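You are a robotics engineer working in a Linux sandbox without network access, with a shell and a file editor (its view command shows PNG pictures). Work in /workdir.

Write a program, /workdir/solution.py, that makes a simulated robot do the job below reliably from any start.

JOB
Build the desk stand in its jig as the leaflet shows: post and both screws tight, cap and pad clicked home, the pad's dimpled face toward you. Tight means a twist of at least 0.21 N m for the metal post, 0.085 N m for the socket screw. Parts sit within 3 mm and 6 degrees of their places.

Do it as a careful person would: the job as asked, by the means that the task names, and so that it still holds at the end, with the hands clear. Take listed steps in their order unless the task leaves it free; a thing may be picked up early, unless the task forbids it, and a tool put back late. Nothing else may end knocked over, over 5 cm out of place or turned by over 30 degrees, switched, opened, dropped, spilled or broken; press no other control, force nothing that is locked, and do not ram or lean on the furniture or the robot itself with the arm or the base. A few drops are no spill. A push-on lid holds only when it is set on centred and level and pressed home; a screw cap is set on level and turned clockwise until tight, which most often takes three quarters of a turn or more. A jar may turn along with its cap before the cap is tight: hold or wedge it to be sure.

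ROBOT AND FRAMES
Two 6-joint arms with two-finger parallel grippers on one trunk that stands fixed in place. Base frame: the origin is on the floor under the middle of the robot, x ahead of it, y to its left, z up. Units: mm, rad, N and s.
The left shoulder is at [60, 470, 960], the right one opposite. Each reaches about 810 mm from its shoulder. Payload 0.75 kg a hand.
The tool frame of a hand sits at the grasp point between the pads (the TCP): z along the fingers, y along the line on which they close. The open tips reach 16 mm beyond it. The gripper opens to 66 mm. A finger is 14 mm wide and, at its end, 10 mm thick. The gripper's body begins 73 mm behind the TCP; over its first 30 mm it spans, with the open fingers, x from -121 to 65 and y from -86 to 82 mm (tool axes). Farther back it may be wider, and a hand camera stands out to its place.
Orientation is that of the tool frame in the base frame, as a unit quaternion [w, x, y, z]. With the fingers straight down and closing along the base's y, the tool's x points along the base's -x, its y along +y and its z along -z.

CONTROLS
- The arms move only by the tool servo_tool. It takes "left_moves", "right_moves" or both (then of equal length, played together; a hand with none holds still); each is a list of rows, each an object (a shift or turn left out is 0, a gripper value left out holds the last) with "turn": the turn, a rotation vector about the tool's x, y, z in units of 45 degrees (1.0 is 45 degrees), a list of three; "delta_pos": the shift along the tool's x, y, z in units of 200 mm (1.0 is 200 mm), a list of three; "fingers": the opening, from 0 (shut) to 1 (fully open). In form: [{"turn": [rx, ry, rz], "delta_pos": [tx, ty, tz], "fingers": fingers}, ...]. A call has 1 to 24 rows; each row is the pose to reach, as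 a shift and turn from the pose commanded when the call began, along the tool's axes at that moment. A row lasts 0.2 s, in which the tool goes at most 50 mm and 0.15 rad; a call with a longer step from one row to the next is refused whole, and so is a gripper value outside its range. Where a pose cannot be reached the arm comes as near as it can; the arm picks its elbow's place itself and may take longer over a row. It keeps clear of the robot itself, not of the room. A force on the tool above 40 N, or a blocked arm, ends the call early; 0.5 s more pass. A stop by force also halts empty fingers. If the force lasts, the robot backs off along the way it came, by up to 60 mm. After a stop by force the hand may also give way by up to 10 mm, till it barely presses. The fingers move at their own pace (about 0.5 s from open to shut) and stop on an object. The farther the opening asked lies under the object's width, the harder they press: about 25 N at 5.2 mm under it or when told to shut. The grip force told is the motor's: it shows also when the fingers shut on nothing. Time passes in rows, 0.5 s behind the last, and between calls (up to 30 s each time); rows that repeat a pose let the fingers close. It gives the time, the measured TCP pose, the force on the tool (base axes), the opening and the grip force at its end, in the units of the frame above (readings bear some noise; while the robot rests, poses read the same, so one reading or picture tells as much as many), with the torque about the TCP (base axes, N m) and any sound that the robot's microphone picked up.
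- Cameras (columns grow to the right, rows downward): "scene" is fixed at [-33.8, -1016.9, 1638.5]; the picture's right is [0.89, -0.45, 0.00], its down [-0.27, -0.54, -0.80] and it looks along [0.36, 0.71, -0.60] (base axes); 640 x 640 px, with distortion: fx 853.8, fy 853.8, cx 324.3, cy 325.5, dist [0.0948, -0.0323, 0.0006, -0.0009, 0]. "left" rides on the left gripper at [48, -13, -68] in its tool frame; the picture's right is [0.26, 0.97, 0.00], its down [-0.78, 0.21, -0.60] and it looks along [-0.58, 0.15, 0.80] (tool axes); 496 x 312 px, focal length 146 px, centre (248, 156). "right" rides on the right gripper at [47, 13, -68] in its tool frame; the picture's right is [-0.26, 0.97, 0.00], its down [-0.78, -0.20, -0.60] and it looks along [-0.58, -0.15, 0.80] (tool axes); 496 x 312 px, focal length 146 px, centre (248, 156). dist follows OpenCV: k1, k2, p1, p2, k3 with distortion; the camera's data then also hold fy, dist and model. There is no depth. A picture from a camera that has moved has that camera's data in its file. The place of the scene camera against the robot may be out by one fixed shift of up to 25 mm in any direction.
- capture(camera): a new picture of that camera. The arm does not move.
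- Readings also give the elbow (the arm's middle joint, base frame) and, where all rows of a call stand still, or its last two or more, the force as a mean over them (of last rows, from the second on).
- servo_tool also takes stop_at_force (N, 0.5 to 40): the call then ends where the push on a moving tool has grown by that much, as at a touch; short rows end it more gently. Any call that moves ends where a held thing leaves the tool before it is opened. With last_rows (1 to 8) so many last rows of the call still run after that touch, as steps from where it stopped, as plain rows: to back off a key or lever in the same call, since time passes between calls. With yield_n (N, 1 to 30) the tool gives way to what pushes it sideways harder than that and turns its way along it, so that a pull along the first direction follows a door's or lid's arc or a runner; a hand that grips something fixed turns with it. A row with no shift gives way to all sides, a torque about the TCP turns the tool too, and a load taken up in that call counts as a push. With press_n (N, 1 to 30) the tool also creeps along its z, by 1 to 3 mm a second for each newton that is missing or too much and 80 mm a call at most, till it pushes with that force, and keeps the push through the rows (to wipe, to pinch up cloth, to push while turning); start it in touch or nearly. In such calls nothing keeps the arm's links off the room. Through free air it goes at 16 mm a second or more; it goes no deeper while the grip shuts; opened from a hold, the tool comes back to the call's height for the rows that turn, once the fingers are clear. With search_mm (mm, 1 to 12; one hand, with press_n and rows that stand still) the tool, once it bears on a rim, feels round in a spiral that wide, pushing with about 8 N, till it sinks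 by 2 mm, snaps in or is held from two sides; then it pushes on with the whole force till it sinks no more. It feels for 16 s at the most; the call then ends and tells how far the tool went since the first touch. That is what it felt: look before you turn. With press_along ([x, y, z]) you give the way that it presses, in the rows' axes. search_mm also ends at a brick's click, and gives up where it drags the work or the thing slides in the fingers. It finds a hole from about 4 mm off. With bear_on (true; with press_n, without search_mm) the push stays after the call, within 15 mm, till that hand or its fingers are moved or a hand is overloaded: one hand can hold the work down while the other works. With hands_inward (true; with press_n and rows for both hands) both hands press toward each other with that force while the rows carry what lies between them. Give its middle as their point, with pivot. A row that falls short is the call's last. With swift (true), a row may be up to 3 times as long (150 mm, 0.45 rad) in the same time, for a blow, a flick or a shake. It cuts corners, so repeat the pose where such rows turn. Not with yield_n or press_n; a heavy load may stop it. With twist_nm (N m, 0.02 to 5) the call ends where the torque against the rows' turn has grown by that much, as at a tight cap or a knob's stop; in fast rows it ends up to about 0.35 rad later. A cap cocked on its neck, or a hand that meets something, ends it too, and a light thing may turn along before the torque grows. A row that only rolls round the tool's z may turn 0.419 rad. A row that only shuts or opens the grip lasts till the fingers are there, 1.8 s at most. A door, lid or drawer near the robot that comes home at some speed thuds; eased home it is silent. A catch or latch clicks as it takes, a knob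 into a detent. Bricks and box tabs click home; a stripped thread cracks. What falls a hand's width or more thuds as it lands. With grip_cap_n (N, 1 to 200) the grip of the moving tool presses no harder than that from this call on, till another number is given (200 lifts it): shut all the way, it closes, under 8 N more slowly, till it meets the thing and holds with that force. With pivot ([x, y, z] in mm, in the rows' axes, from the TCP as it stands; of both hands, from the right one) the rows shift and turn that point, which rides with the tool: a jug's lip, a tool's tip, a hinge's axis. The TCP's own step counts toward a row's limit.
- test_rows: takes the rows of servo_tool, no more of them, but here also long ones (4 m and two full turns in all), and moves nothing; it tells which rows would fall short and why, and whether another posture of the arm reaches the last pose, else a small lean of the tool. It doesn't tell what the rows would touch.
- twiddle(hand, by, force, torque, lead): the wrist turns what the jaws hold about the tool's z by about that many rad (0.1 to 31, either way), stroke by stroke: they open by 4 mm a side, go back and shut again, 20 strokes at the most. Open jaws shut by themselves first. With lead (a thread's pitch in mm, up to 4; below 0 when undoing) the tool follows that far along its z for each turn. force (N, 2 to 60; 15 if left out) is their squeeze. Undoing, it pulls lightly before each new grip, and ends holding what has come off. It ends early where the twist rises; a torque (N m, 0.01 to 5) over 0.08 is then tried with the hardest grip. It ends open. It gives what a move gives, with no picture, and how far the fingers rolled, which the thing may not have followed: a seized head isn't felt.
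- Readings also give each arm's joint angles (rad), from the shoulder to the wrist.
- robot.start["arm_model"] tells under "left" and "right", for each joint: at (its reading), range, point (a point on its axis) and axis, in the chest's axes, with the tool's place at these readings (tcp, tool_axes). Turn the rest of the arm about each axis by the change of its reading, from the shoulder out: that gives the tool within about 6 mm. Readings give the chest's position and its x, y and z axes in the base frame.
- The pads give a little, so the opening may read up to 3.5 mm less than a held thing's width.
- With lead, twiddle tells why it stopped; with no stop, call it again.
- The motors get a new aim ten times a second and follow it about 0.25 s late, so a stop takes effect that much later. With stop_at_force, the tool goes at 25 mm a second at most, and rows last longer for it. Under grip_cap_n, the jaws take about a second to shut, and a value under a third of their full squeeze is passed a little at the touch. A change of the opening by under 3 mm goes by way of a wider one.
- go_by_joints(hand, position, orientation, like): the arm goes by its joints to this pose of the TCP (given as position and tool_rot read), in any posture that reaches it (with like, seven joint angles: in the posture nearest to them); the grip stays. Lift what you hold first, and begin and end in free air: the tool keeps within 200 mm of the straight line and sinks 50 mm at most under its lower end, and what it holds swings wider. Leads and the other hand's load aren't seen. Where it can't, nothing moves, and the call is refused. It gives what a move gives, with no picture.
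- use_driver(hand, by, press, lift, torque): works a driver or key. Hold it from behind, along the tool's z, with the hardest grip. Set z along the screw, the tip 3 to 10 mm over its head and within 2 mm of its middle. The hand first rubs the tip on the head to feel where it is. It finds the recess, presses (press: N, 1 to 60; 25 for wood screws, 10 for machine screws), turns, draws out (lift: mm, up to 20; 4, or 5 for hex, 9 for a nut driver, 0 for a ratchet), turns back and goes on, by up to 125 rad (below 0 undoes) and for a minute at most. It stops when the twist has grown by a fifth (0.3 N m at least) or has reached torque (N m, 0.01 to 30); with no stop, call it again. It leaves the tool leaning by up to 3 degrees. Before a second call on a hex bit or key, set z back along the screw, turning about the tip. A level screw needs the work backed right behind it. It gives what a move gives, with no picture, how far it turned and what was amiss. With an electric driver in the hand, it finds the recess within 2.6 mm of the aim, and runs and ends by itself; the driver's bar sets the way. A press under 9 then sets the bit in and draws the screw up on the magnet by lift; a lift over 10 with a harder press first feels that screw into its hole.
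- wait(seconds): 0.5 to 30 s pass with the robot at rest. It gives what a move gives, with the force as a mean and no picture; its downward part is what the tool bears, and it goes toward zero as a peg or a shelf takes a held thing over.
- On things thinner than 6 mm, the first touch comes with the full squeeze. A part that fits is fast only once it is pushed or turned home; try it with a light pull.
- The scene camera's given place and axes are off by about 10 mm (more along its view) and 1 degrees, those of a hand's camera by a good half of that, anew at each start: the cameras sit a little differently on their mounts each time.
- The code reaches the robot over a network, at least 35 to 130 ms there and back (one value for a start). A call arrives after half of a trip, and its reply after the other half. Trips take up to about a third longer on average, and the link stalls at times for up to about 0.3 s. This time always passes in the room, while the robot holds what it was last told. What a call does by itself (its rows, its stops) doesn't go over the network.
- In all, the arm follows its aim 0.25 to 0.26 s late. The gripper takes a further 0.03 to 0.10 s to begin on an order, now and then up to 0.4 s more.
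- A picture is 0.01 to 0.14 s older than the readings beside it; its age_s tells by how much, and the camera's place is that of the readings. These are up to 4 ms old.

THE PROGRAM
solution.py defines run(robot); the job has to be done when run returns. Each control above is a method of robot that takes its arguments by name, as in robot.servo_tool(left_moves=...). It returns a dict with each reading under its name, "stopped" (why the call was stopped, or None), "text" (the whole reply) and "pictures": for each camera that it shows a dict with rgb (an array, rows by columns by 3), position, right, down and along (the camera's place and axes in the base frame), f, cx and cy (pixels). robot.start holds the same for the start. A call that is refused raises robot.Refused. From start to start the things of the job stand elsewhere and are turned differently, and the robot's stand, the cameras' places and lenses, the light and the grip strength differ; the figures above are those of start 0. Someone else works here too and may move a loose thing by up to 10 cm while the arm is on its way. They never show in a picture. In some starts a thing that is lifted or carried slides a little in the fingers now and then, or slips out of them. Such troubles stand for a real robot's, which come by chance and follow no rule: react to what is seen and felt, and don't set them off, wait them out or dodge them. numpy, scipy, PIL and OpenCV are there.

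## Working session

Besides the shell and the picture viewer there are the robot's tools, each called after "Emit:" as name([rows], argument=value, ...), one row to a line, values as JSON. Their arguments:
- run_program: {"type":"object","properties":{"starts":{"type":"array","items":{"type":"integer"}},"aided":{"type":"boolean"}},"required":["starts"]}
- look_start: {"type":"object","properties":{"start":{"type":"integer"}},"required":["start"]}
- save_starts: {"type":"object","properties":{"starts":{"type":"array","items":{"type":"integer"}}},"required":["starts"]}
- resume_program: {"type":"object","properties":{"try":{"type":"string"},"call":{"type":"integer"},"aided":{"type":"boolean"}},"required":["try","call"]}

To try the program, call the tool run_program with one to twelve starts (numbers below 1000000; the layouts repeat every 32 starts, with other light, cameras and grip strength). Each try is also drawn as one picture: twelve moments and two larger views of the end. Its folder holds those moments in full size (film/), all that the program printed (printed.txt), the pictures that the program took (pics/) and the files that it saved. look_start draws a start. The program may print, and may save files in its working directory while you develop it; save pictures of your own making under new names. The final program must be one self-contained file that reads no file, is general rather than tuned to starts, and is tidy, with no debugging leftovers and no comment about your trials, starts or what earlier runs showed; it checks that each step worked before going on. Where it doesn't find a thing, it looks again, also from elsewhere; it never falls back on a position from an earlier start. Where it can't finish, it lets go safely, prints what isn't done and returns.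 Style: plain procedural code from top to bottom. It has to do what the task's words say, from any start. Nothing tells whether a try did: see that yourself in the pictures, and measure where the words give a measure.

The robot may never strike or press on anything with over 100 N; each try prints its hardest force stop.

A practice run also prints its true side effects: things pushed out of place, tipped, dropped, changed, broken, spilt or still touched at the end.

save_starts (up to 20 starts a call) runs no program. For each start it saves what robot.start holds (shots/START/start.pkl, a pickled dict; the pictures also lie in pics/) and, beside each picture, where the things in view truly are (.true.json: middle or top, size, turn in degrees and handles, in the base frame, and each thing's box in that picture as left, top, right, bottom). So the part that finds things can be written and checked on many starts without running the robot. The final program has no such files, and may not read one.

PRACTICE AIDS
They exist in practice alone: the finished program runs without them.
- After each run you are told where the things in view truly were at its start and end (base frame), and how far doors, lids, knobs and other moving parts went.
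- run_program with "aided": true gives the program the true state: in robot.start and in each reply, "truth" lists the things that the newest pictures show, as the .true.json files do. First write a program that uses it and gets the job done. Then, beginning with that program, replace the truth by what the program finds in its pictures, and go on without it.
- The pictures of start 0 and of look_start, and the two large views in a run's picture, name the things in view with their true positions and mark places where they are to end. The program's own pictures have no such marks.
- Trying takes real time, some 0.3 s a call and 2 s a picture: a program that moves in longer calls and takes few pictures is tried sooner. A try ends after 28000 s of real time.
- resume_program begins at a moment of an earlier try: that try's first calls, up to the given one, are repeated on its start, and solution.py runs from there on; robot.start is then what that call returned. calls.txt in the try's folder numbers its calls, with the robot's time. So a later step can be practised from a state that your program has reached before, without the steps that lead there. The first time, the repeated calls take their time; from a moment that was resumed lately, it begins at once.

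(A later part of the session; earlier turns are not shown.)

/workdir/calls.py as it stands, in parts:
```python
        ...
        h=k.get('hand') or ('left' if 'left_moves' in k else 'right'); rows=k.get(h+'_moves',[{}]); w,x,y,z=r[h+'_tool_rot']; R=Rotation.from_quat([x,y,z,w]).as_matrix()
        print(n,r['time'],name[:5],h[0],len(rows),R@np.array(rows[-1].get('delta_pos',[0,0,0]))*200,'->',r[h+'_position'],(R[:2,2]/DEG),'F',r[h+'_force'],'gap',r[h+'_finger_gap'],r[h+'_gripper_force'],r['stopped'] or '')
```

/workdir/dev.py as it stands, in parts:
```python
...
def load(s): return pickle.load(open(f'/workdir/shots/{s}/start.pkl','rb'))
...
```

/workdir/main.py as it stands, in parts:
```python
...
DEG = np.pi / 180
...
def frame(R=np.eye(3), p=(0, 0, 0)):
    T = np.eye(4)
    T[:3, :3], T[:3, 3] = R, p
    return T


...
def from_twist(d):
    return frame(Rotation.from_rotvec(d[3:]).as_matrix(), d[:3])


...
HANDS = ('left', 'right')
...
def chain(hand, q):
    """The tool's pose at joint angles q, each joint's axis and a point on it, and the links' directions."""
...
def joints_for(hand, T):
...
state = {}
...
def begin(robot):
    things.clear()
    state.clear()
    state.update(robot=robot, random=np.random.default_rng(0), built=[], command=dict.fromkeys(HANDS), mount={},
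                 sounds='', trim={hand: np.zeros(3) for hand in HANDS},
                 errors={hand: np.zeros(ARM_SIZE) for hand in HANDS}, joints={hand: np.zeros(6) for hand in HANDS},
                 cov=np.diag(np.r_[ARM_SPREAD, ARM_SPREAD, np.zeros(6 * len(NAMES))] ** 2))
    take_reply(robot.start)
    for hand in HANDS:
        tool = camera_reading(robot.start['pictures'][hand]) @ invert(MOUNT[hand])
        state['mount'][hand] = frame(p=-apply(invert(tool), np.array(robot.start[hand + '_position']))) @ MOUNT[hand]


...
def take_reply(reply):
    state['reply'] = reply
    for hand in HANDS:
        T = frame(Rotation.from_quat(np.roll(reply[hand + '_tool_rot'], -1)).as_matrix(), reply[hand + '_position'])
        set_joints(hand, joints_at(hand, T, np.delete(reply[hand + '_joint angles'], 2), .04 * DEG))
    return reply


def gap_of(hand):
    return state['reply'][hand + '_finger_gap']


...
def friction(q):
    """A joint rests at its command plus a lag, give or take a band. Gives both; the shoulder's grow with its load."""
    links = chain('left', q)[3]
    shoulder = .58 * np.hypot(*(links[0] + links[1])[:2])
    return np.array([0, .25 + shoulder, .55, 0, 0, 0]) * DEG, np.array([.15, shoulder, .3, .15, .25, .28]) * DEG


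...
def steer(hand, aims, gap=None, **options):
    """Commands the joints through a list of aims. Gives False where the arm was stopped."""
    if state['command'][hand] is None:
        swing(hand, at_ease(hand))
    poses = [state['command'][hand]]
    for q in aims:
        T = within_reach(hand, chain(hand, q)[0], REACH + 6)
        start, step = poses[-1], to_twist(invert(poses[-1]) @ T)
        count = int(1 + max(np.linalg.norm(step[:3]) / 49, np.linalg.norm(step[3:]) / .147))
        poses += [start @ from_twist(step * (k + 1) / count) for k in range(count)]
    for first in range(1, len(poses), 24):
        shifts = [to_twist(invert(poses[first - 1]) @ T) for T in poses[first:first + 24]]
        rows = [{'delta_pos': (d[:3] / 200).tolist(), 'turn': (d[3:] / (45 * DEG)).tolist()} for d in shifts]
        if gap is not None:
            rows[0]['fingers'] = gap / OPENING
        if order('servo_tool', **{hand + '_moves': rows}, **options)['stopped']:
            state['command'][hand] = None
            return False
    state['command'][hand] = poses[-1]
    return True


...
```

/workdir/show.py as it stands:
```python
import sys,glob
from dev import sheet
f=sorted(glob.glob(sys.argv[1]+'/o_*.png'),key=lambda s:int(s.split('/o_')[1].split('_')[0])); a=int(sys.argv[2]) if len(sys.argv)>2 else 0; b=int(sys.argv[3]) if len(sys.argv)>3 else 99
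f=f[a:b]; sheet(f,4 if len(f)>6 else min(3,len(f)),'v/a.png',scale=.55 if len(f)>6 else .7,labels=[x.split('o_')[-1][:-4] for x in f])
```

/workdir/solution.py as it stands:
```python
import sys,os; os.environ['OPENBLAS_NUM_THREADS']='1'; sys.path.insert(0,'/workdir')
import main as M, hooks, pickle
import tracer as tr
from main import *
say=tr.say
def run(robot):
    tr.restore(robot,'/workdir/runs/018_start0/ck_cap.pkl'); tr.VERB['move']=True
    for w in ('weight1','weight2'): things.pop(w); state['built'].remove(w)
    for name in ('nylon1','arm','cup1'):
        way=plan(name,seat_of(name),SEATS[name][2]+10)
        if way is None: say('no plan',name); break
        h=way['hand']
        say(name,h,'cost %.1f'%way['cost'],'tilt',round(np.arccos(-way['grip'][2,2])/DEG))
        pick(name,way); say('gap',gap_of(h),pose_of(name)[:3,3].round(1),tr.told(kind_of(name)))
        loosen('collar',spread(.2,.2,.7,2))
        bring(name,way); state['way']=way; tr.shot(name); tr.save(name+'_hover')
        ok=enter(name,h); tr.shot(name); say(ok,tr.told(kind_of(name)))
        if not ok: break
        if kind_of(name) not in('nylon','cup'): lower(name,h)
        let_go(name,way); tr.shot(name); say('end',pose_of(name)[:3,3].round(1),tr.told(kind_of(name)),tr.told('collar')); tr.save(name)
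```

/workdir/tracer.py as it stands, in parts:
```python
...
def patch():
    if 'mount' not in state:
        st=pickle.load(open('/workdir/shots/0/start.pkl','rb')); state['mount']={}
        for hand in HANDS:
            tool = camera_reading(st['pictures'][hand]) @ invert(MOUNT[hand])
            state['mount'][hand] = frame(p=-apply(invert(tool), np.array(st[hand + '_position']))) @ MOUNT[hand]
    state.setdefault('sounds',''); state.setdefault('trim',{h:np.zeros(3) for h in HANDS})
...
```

Emit:
resume_program(try="018_start0", call=532, aided=true)

```text
start 0: the program crashed; ended at 735 s after 0 calls; force stops 0; side effects: none; picture: runs/024_start0/film.png
truly, at the start (base frame, mm): foot plate middle [363.0, 71.0, 776.0], turned 0.0 degrees; steel weight middle [525.0, 226.0, 769.0], turned -91.0 degrees; steel weight middle [522.0, 131.0, 769.0], turned -91.0 degrees; base dome middle [404.0, 213.0, 766.0], turned 24.0 degrees; grip sleeve middle [627.0, 192.0, 790.0], turned 33.0 degrees; arm collar middle [376.0, -308.0, 765.0], turned -114.0 degrees; swivel arm middle [553.0, -270.0, 766.0], turned 162.0 degrees; pad holder middle [461.0, -293.0, 766.0], turned 103.0 degrees; nylon washer middle [558.0, 54.0, 767.0], turned -90.0 degrees; brass cup washer middle [558.0, -32.0, 769.0], turned -90.0 degrees; nylon washer middle [558.0, 11.0, 767.0], turned -90.0 degrees; brass cup washer middle [558.0, -75.0, 769.0], turned -90.0 degrees; metal post middle [445.0, 314.0, 805.0], turned 137.0 degrees; post cap middle [432.0, -410.0, 757.0], turned -170.0 degrees; sample charging pad middle [585.0, -443.0, 820.0], turned -91.0 degrees; socket screw middle [596.0, 127.0, 759.0], turned -139.0 degrees
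truly, at the end (base frame, mm): foot plate middle [409.0, -45.0, 784.0], turned -90.0 degrees; base dome middle [416.0, -45.0, 778.0], turned -142.0 degrees; grip sleeve middle [415.0, -45.0, 835.0], turned 7.0 degrees; arm collar middle [416.0, -66.0, 892.0], turned -90.0 degrees; swivel arm middle [553.0, -270.0, 766.0], turned 162.0 degrees; pad holder middle [461.0, -293.0, 766.0], turned 103.0 degrees; nylon washer middle [558.0, 54.0, 767.0], turned -90.0 degrees; brass cup washer middle [558.0, -32.0, 769.0], turned -90.0 degrees; nylon washer middle [558.0, 11.0, 767.0], turned -90.0 degrees; brass cup washer middle [558.0, -75.0, 769.0], turned -90.0 degrees; post cap middle [415.0, -45.0, 906.0], turned -122.0 degrees; sample charging pad middle [585.0, -443.0, 820.0], turned -91.0 degrees; socket screw middle [596.0, 127.0, 759.0], turned -139.0 degrees; socket screw middle [497.0, 27.0, 759.0], turned -169.0 degrees; fastener board middle [558.0, -51.0, 761.0], turned -90.0 degrees; weight board middle [522.0, 179.0, 761.0], turned -92.0 degrees
Traceback (most recent call last):
  File "solution.py", line 8, in run
    for w in ('weight1','weight2'): things.pop(w); state['built'].remove(w)
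                                    ~~~~~~~~~~^^^
KeyError: 'weight1'
```

```bash
cd /workdir; sed -i "/for w in ('weight1'/d" solution.py; cat > smoke.py <<'E'
"""dev only: runs solution.py on a kinematic dummy to catch plain errors"""
import os,sys,pickle,io,contextlib,traceback,time
os.environ['OPENBLAS_NUM_THREADS']='1'
import numpy as np, main as M
from main import *
class Stop(BaseException): pass
class Dummy:
    class Refused(Exception): pass
    def __init__(s,limit):
        s.start=pickle.load(open('/workdir/shots/0/start.pkl','rb')); s.n=0; s.limit=limit; s.gap={h:66. for h in HANDS}; s.T=None
    def init(s):
        if s.T is None: s.q={h:state['joints'][h].copy() for h in HANDS}; s.T={h:chain(h,s.q[h])[0] for h in HANDS}
    def go(s,h,T):
        s.T[h]=T; a=joints_for(h,T); lag,band=friction(s.q[h]); s.q[h]=np.clip(s.q[h],a+lag-band,a+lag+band)
    def reply(s):
        s.n+=1
        if s.n>s.limit: raise Stop
        r={'stopped':None,'text':'','time':0,'truth':[]}
        for h in HANDS:
            T=chain(h,s.q[h])[0]; r.update({h+'_position':list(T[:3,3]),h+'_tool_rot':list(np.roll(Rotation.from_matrix(T[:3,:3]).as_quat(),1)),h+'_force':[0,0,0],h+'_moment':[0,0,0],h+'_finger_gap':s.gap[h],h+'_gripper_force':25,h+'_joint angles':list(np.insert(s.q[h],2,0))})
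        return r
    def servo_tool(s,**k):
        s.init()
        for h in HANDS:
            T0=s.T[h]
            for w in k.get(h+'_moves',[]):
                s.go(h,T0@from_twist(np.r_[np.array(w.get('delta_pos',[0,0,0]))*200,np.array(w.get('turn',[0,0,0]))*45*DEG]))
                if 'fingers' in w: s.gap[h]=w['fingers']*66 or state.get('width',20)
        return s.reply()
    def go_by_joints(s,hand,position,orientation,like=None):
        s.init(); s.go(hand,frame(Rotation.from_quat(np.roll(orientation,-1)).as_matrix(),position)); return s.reply()
    def wait(s,seconds): s.init(); return s.reply()
    def capture(s,camera):
        s.init(); s.n+=1; p=dict(s.start['pictures'][camera]); C=chain(camera,s.q[camera])[0]@state['mount'][camera]
        p.update(rgb=np.full_like(p['rgb'],120),position=C[:3,3],right=C[:3,0],down=C[:3,1],along=C[:3,2]); return {'pictures':{camera:p},'stopped':None}
import solution
os.makedirs('/tmp/smoke',exist_ok=True); os.chdir('/tmp/smoke'); out=io.StringIO(); t=time.time()
try:
    with contextlib.redirect_stdout(out): solution.run(Dummy(int(sys.argv[1]) if len(sys.argv)>1 else 400))
except Stop: pass
except Exception: traceback.print_exc(limit=-3)
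print(out.getvalue()[-int(sys.argv[2]) if len(sys.argv)>2 else -300:],'%.0f s'%(time.time()-t))
E
python smoke.py 400 1500
```

```text
ray:0.00 board:0.00 foot:0.00 dome:0.00 collar:0.00 cap:0.00 arm:0.00 in(-32.0 -0.0 18.8) ax(0.0 -0.0) (0.3 -0.3 -2.0)
[594] look r jig:0.00 tray:0.00 board:0.00 foot:0.00 dome:0.00 sleeve:0.00 collar:0.00 cap:0.00 nylon1:0.00 arm:0.00
[594] end [416.4 -95.5 888.7] [] []
[594] CK arm
[594] cup1 right cost 6.5 tilt 30
[596] look r tray:0.00 board:0.00 cup1:0.00
[598] look r jig:0.00 tray:0.00 board:0.00 cup1:0.00
[600] look r jig:0.00 tray:0.00 board:0.00 cup1:0.00
[603] settle 1 (-0.0 -0.0 -0.0) trim (-0.0 0.0 -0.0)
[606] look r tray:0.00 board:0.00 cup1:0.00 in(6.8 -0.0 16.5) ax(-28.6 0.1) 
[606] gap 20 [559.5 -30.2 791.1] []
[608] look r jig:0.00 board:0.00 foot:0.00 dome:0.00 sleeve:0.00 collar:0.00 cap:0.00 nylon1:0.00 arm:0.00 cup1:0.00 in(6.8 -0.0 16.5) ax(-28.6 0.1) (0.0 -0.0 30.0)
[610] look r jig:0.00 board:0.00 foot:0.00 dome:0.00 sleeve:0.00 collar:0.00 cap:0.00 nylon1:0.00 arm:0.00 cup1:0.00 in(6.8 -0.0 16.5) ax(-28.6 0.1) (0.0 -0.0 14.0)
[610] CK cup1_hover
[613] settle 1 (-0.0 -0.0 -0.0) trim (-0.0 0.0 -0.0)
[614] look r jig:0.00 board:0.00 foot:0.00 dome:0.00 sleeve:0.00 collar:0.00 cap:0.00 nylon1:0.00 arm:0.00 cup1:0.00 in(6.8 -0.0 16.5) ax(-28.6 0.1) (0.3 0.3 9.0)
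[616] sink 5.0: 5.0 (-0.1 -0.1 4.0)
[618] sink 2.0: 2.0 (-0.3 -0.3 2.0)
[620] sink 2.0: 2.0 (-0.5 -0.5 0.0)
[620] True []
[623] look r jig:0.00 tray:0.00 board:0.00 foot:0.00 dome:0.00 sleeve:0.00 collar:0.00 cap:0.00 nylon1:0.00 arm:0.00 cup1:0.00
[623] end [416.4 -95.9 900.7] [] []
[623] CK cup1
 19 s
```

Emit:
resume_program(try="018_start0", call=532, aided=true)

```text
start 0: the program ran to its end; ended at 945 s after 173 calls; force stops 0; side effects: none; picture: runs/025_start0/film.png
truly, at the start (base frame, mm): foot plate middle [363.0, 71.0, 776.0], turned 0.0 degrees; steel weight middle [525.0, 226.0, 769.0], turned -91.0 degrees; steel weight middle [522.0, 131.0, 769.0], turned -91.0 degrees; base dome middle [404.0, 213.0, 766.0], turned 24.0 degrees; grip sleeve middle [627.0, 192.0, 790.0], turned 33.0 degrees; arm collar middle [376.0, -308.0, 765.0], turned -114.0 degrees; swivel arm middle [553.0, -270.0, 766.0], turned 162.0 degrees; pad holder middle [461.0, -293.0, 766.0], turned 103.0 degrees; nylon washer middle [558.0, 54.0, 767.0], turned -90.0 degrees; brass cup washer middle [558.0, -32.0, 769.0], turned -90.0 degrees; nylon washer middle [558.0, 11.0, 767.0], turned -90.0 degrees; brass cup washer middle [558.0, -75.0, 769.0], turned -90.0 degrees; metal post middle [445.0, 314.0, 805.0], turned 137.0 degrees; post cap middle [432.0, -410.0, 757.0], turned -170.0 degrees; sample charging pad middle [585.0, -443.0, 820.0], turned -91.0 degrees; socket screw middle [596.0, 127.0, 759.0], turned -139.0 degrees
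truly, at the end (base frame, mm): foot plate middle [409.0, -45.0, 784.0], turned -90.0 degrees; base dome middle [416.0, -45.0, 778.0], turned -141.0 degrees; grip sleeve middle [415.0, -45.0, 835.0], turned 8.0 degrees; arm collar middle [418.0, -66.0, 892.0], turned -83.0 degrees; swivel arm middle [421.0, -139.0, 911.0], turned -91.0 degrees; pad holder middle [461.0, -293.0, 766.0], turned 103.0 degrees; nylon washer middle [421.0, -96.0, 890.0], turned -96.0 degrees; brass cup washer middle [421.0, -94.0, 908.0], turned -74.0 degrees; nylon washer middle [557.0, 12.0, 767.0], turned -90.0 degrees; brass cup washer middle [557.0, -74.0, 769.0], turned -90.0 degrees; post cap middle [415.0, -45.0, 906.0], turned -120.0 degrees; sample charging pad middle [585.0, -443.0, 820.0], turned -91.0 degrees; socket screw middle [596.0, 127.0, 759.0], turned -139.0 degrees; fastener board middle [557.0, -50.0, 761.0], turned -90.0 degrees; leaflet middle [736.0, -129.0, 883.0], turned -90.0 degrees; blue test lead middle [426.0, 470.0, 752.0]
11.5) ax(-33.3 -4.8) (-0.4 -0.7 22.0)
[602] sink 4.0: 3.9 (-0.1 -0.2 18.1)
[604] sink 2.0: 2.7 (-0.1 -0.3 15.3)
[604] True [([415, -97, 900], -102, 7), ([557, 12, 766], -90, 0)]
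[607] look l nylon1:0.50
[607] end [416.2 -96.3 886.7] [([415, -96, 886], -102, 3), ([557, 12, 766], -90, 0)] [([416, -46, 874], -90, 3)]
[607] CK nylon1
[607] arm right cost 2.6 tilt 0
[610] look r arm:0.55
[612] look r arm:0.50
[614] look r arm:0.43
[623] settle 3 (0.1 -0.0 -0.3) trim (-0.8 0.2 0.3)
[626] look r arm:0.51 in(-32.2 -0.4 17.7) ax(0.5 -0.0) 
[626] gap 17.1 [ 597.3 -286.6  775. ] [([596, -284, 775], 162, 0)]
[629] look r arm:0.53 in(-32.3 -0.3 17.7) ax(0.2 -0.1) (-2.3 1.7 42.8)
[631] look r arm:0.51 in(-32.3 -0.3 17.8) ax(0.2 -0.1) (-0.4 1.7 27.0)
[631] CK arm_hover
[640] settle 3 (-0.0 -0.0 -0.4) trim (-0.9 -0.6 -0.3)
[641] look r arm:0.54 in(-32.3 -0.3 17.8) ax(0.2 -0.1) (0.3 0.9 19.5)
[644] settle 1 (-0.0 -0.1 -0.1) trim (-0.9 -0.5 -0.2)
[645] look r arm:0.53 in(-32.3 -0.2 17.8) ax(0.2 -0.0) (0.3 1.0 19.3)
[648] settle 1 (-0.3 -0.0 -0.1) trim (-0.7 -0.5 -0.1)
[649] look r arm:0.53 in(-32.3 -0.2 17.8) ax(0.2 -0.0) (0.2 1.0 19.0)
[651] sink 3.0: 4.0 (-0.2 0.1 14.8)
[653] sink 2.0: 0.1 (-0.0 0.2 14.7)
[655] sink 2.0: 3.2 (0.3 -0.8 11.4)
[655] True [([416, -96, 898], -90, 1)]
[657] glide (2.2 0.7 6.5)
[659] glide (3.0 1.4 6.2)
[660] look r arm:0.47 in(-31.9 -0.1 21.1) ax(-5.3 -0.3) (1.8 1.0 2.2)
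[663] look r arm:0.41
[663] end [418.3 -95.3 892.2] [([418, -94, 891], -90, 4)] [([415, -45, 876], -87, 1)]
[663] CK arm
[663] cup1 right cost 6.5 tilt 30
[665] look r cup1:0.53
[667] look r cup1:0.63
[669] look r cup1:0.58
[678] settle 3 (-0.2 -0.4 -0.6) trim (-0.3 0.7 2.1)
[681] look r cup1:0.62 in(6.4 -0.1 15.9) ax(-28.3 0.5) 
[681] gap 20.5 [559.4 -32.9 791.9] [([557, -31, 792], -91, 3), ([557, -74, 766], -90, 0)]
[683] look r cup1:0.68 in(6.5 -0.1 15.9) ax(-29.3 0.7) (1.7 0.6 31.1)
[685] look r cup1:0.60 in(6.5 -0.1 15.9) ax(-29.5 0.8) (0.4 1.0 14.2)
[685] CK cup1_hover
[694] settle 3 (-0.1 0.1 -0.0) trim (-0.7 -0.2 -0.5)
[695] look r cup1:0.57 in(6.5 -0.1 15.9) ax(-29.6 0.9) (0.2 0.3 8.8)
[697] sink 4.8: 4.7 (-0.2 -0.1 4.1)
[699] sink 2.0: 0.9 (-0.2 0.4 3.2)
[701] sink 2.0: 0.6 (0.1 0.5 2.6)
[702] look r cup1:0.70 in(6.5 -0.1 15.9) ax(-29.6 1.0) (0.2 1.0 2.1)
[702] True [([417, -95, 906], -76, 2), ([557, -74, 766], -90, 0)]
[705] look r cup1:0.58
[705] end [419.4 -95.8 906.4] [([421, -94, 905], -74, 4), ([557, -74, 766], -90, 0)] [([416, -46, 876], -83, 1)]
[705] CK cup1
```

```bash
cd /workdir; head -c 4200 runs/025_start0/printed.txt; python show.py runs/025_start0
```

```text
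[532] nylon1 left cost 6.7 tilt 36
[535] look l nylon1:0.52
[537] look l nylon1:0.46
[539] look l nylon1:0.42
[554] settle 5 (1.0 0.1 0.4) trim (-1.3 -0.2 0.1)
[557] look l nylon1:0.42 in(3.6 0.0 12.3) ax(-33.7 -1.3) 
[557] gap 21.9 [558.   55.6 791.5] [([557, 56, 789], -90, 9), ([557, 12, 766], -90, 0)]
[559] look l nylon1:0.58 in(3.5 0.2 12.0) ax(-33.7 -2.7) (-3.9 1.4 37.6)
[561] look l nylon1:0.58 in(3.6 0.2 11.9) ax(-33.6 -3.7) (-1.2 -0.9 27.9)
[561] CK nylon1_hover
[576] settle 5 (-0.3 0.1 -0.3) trim (-0.2 0.0 1.2)
[577] look l nylon1:0.51 in(3.7 0.3 11.7) ax(-33.4 -4.1) (-0.3 -0.5 23.5)
[592] settle 5 (-0.3 0.7 -2.7) trim (-0.4 -0.5 3.3)
[593] look l nylon1:0.52 in(3.8 0.3 11.6) ax(-33.3 -4.5) (-0.8 -0.0 20.8)
[599] settle 2 (-0.0 -0.3 0.5) trim (-0.9 -0.1 0.9)
[600] look l nylon1:0.52 in(3.9 0.4 11.5) ax(-33.3 -4.8) (-0.4 -0.7 22.0)
[602] sink 4.0: 3.9 (-0.1 -0.2 18.1)
[604] sink 2.0: 2.7 (-0.1 -0.3 15.3)
[604] True [([415, -97, 900], -102, 7), ([557, 12, 766], -90, 0)]
[607] look l nylon1:0.50
[607] end [416.2 -96.3 886.7] [([415, -96, 886], -102, 3), ([557, 12, 766], -90, 0)] [([416, -46, 874], -90, 3)]
[607] CK nylon1
[607] arm right cost 2.6 tilt 0
[610] look r arm:0.55
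[612] look r arm:0.50
[614] look r arm:0.43
[623] settle 3 (0.1 -0.0 -0.3) trim (-0.8 0.2 0.3)
[626] look r arm:0.51 in(-32.2 -0.4 17.7) ax(0.5 -0.0) 
[626] gap 17.1 [ 597.3 -286.6  775. ] [([596, -284, 775], 162, 0)]
[629] look r arm:0.53 in(-32.3 -0.3 17.7) ax(0.2 -0.1) (-2.3 1.7 42.8)
[631] look r arm:0.51 in(-32.3 -0.3 17.8) ax(0.2 -0.1) (-0.4 1.7 27.0)
[631] CK arm_hover
[640] settle 3 (-0.0 -0.0 -0.4) trim (-0.9 -0.6 -0.3)
[641] look r arm:0.54 in(-32.3 -0.3 17.8) ax(0.2 -0.1) (0.3 0.9 19.5)
[644] settle 1 (-0.0 -0.1 -0.1) trim (-0.9 -0.5 -0.2)
[645] look r arm:0.53 in(-32.3 -0.2 17.8) ax(0.2 -0.0) (0.3 1.0 19.3)
[648] settle 1 (-0.3 -0.0 -0.1) trim (-0.7 -0.5 -0.1)
[649] look r arm:0.53 in(-32.3 -0.2 17.8) ax(0.2 -0.0) (0.2 1.0 19.0)
[651] sink 3.0: 4.0 (-0.2 0.1 14.8)
[653] sink 2.0: 0.1 (-0.0 0.2 14.7)
[655] sink 2.0: 3.2 (0.3 -0.8 11.4)
[655] True [([416, -96, 898], -90, 1)]
[657] glide (2.2 0.7 6.5)
[659] glide (3.0 1.4 6.2)
[660] look r arm:0.47 in(-31.9 -0.1 21.1) ax(-5.3 -0.3) (1.8 1.0 2.2)
[663] look r arm:0.41
[663] end [418.3 -95.3 892.2] [([418, -94, 891], -90, 4)] [([415, -45, 876], -87, 1)]
[663] CK arm
[663] cup1 right cost 6.5 tilt 30
[665] look r cup1:0.53
[667] look r cup1:0.63
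[669] look r cup1:0.58
[678] settle 3 (-0.2 -0.4 -0.6) trim (-0.3 0.7 2.1)
[681] look r cup1:0.62 in(6.4 -0.1 15.9) ax(-28.3 0.5) 
[681] gap 20.5 [559.4 -32.9 791.9] [([557, -31, 792], -91, 3), ([557, -74, 766], -90, 0)]
[683] look r cup1:0.68 in(6.5 -0.1 15.9) ax(-29.3 0.7) (1.7 0.6 31.1)
[685] look r cup1:0.60 in(6.5 -0.1 15.9) ax(-29.5 0.8) (0.4 1.0 14.2)
[685] CK cup1_hover
[694] settle 3 (-0.1 0.1 -0.0) trim (-0.7 -0.2 -0.5)
[695] look r cup1:0.57 in(6.5 -0.1 15.9) ax(-29.6 0.9) (0.2 0.3 8.8)
[697] sink 4.8: 4.7 (-0.2 -0.1 4.1)
[699] sink 2.0: 0.9 (-0.2 0.4 3.2)
[701] sink 2.0: 0.6 (0.1 0.5 2.6)
[702] look r cup1:0.70 in(6.5 -0.1 15.9) ax(-29.6 1.0) (0.2 1.0 2.1)
[702] True [([417, -95, 906], -76, 2), ([557, -74, 766], -90, 0)]
[705] look r cup1:0.58
[705] end [419.4 -95.8 906.4] [([421, -94, 905], -74, 4), ([557, -74, 766], -90, 0)] [([416, -46, 876], -83, 1)]
[705] CK cup1
```

View /workdir/v/a.png

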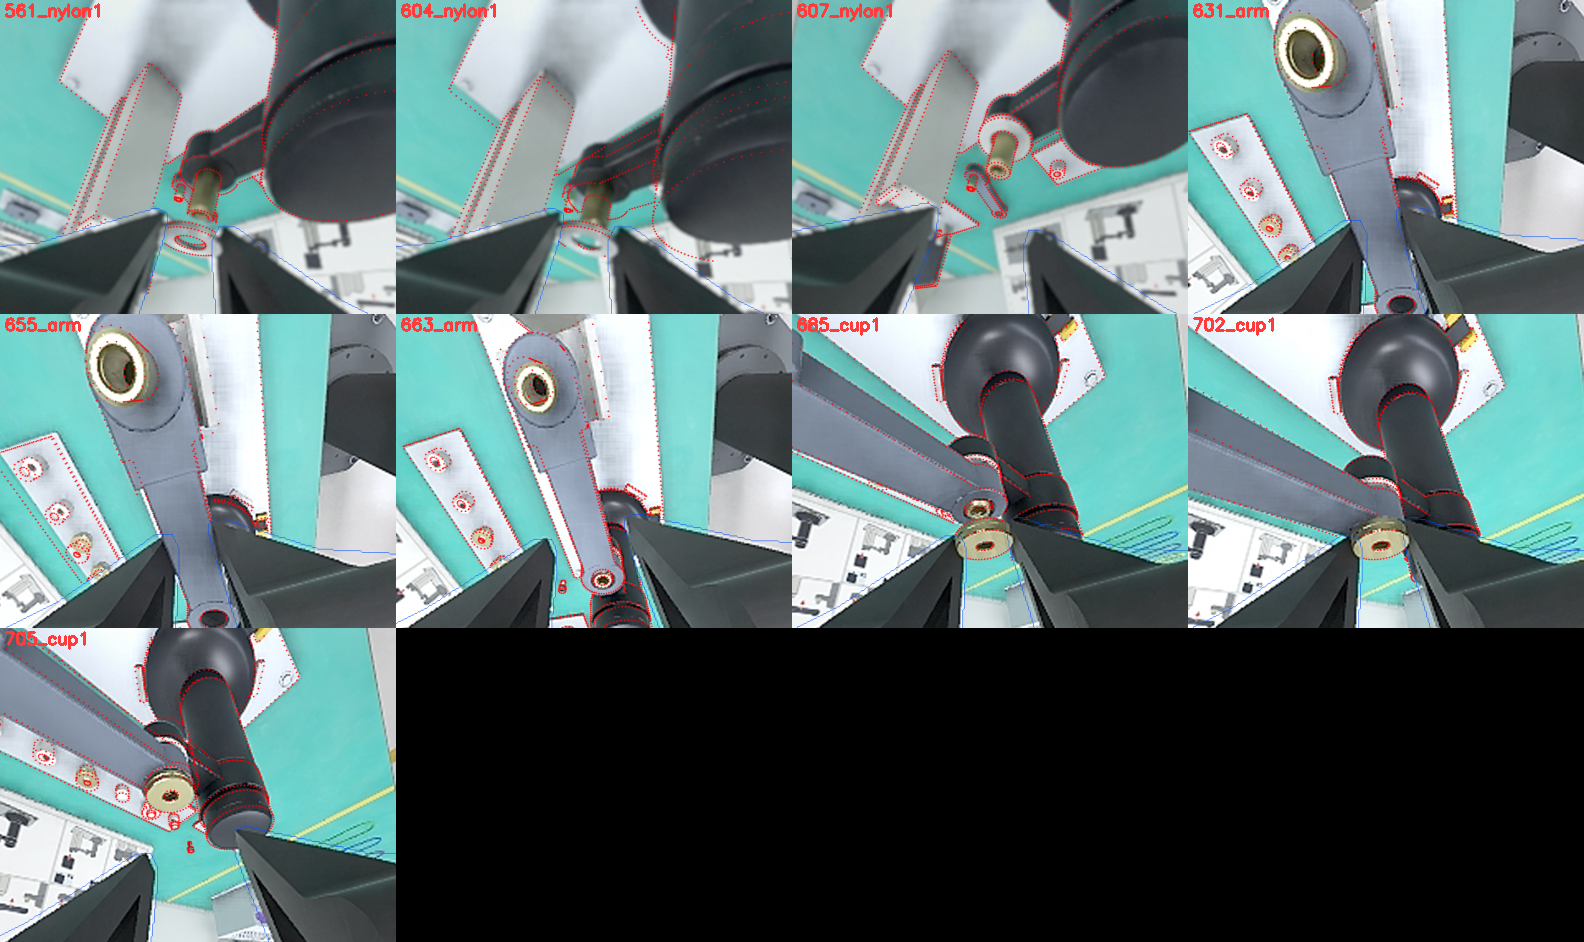

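```bash
cd /workdir; ls; wc -l src/*
```

```text
__pycache__
ba.py
ba2.py
build.py
c1.pkl
c1.py
c2.py
c3.pkl
c3.py
c3w.pkl
c4.py
cal.py
calls.py
dbg.py
dev.py
ex.py
f1.py
f2.pkl
f2.py
f3.py
hooks.py
kin.py
main.py
o1.txt
o2.txt
ortho.py
pics
r1.py
runs
shots
show.py
smoke.py
solution.py
src
start0
t1.py
t10.py
t2.py
t3.py
t4.py
t5.py
t6.py
t7.py
t8.py
t9.py
tracer.py
v
vis.py
  269 src/p1_geometry.py
  165 src/p2_filter.py
  242 src/p3_sight.py
  225 src/p4_motion.py
  119 src/p5_finding.py
  258 src/p6_handling.py
 1278 total
```

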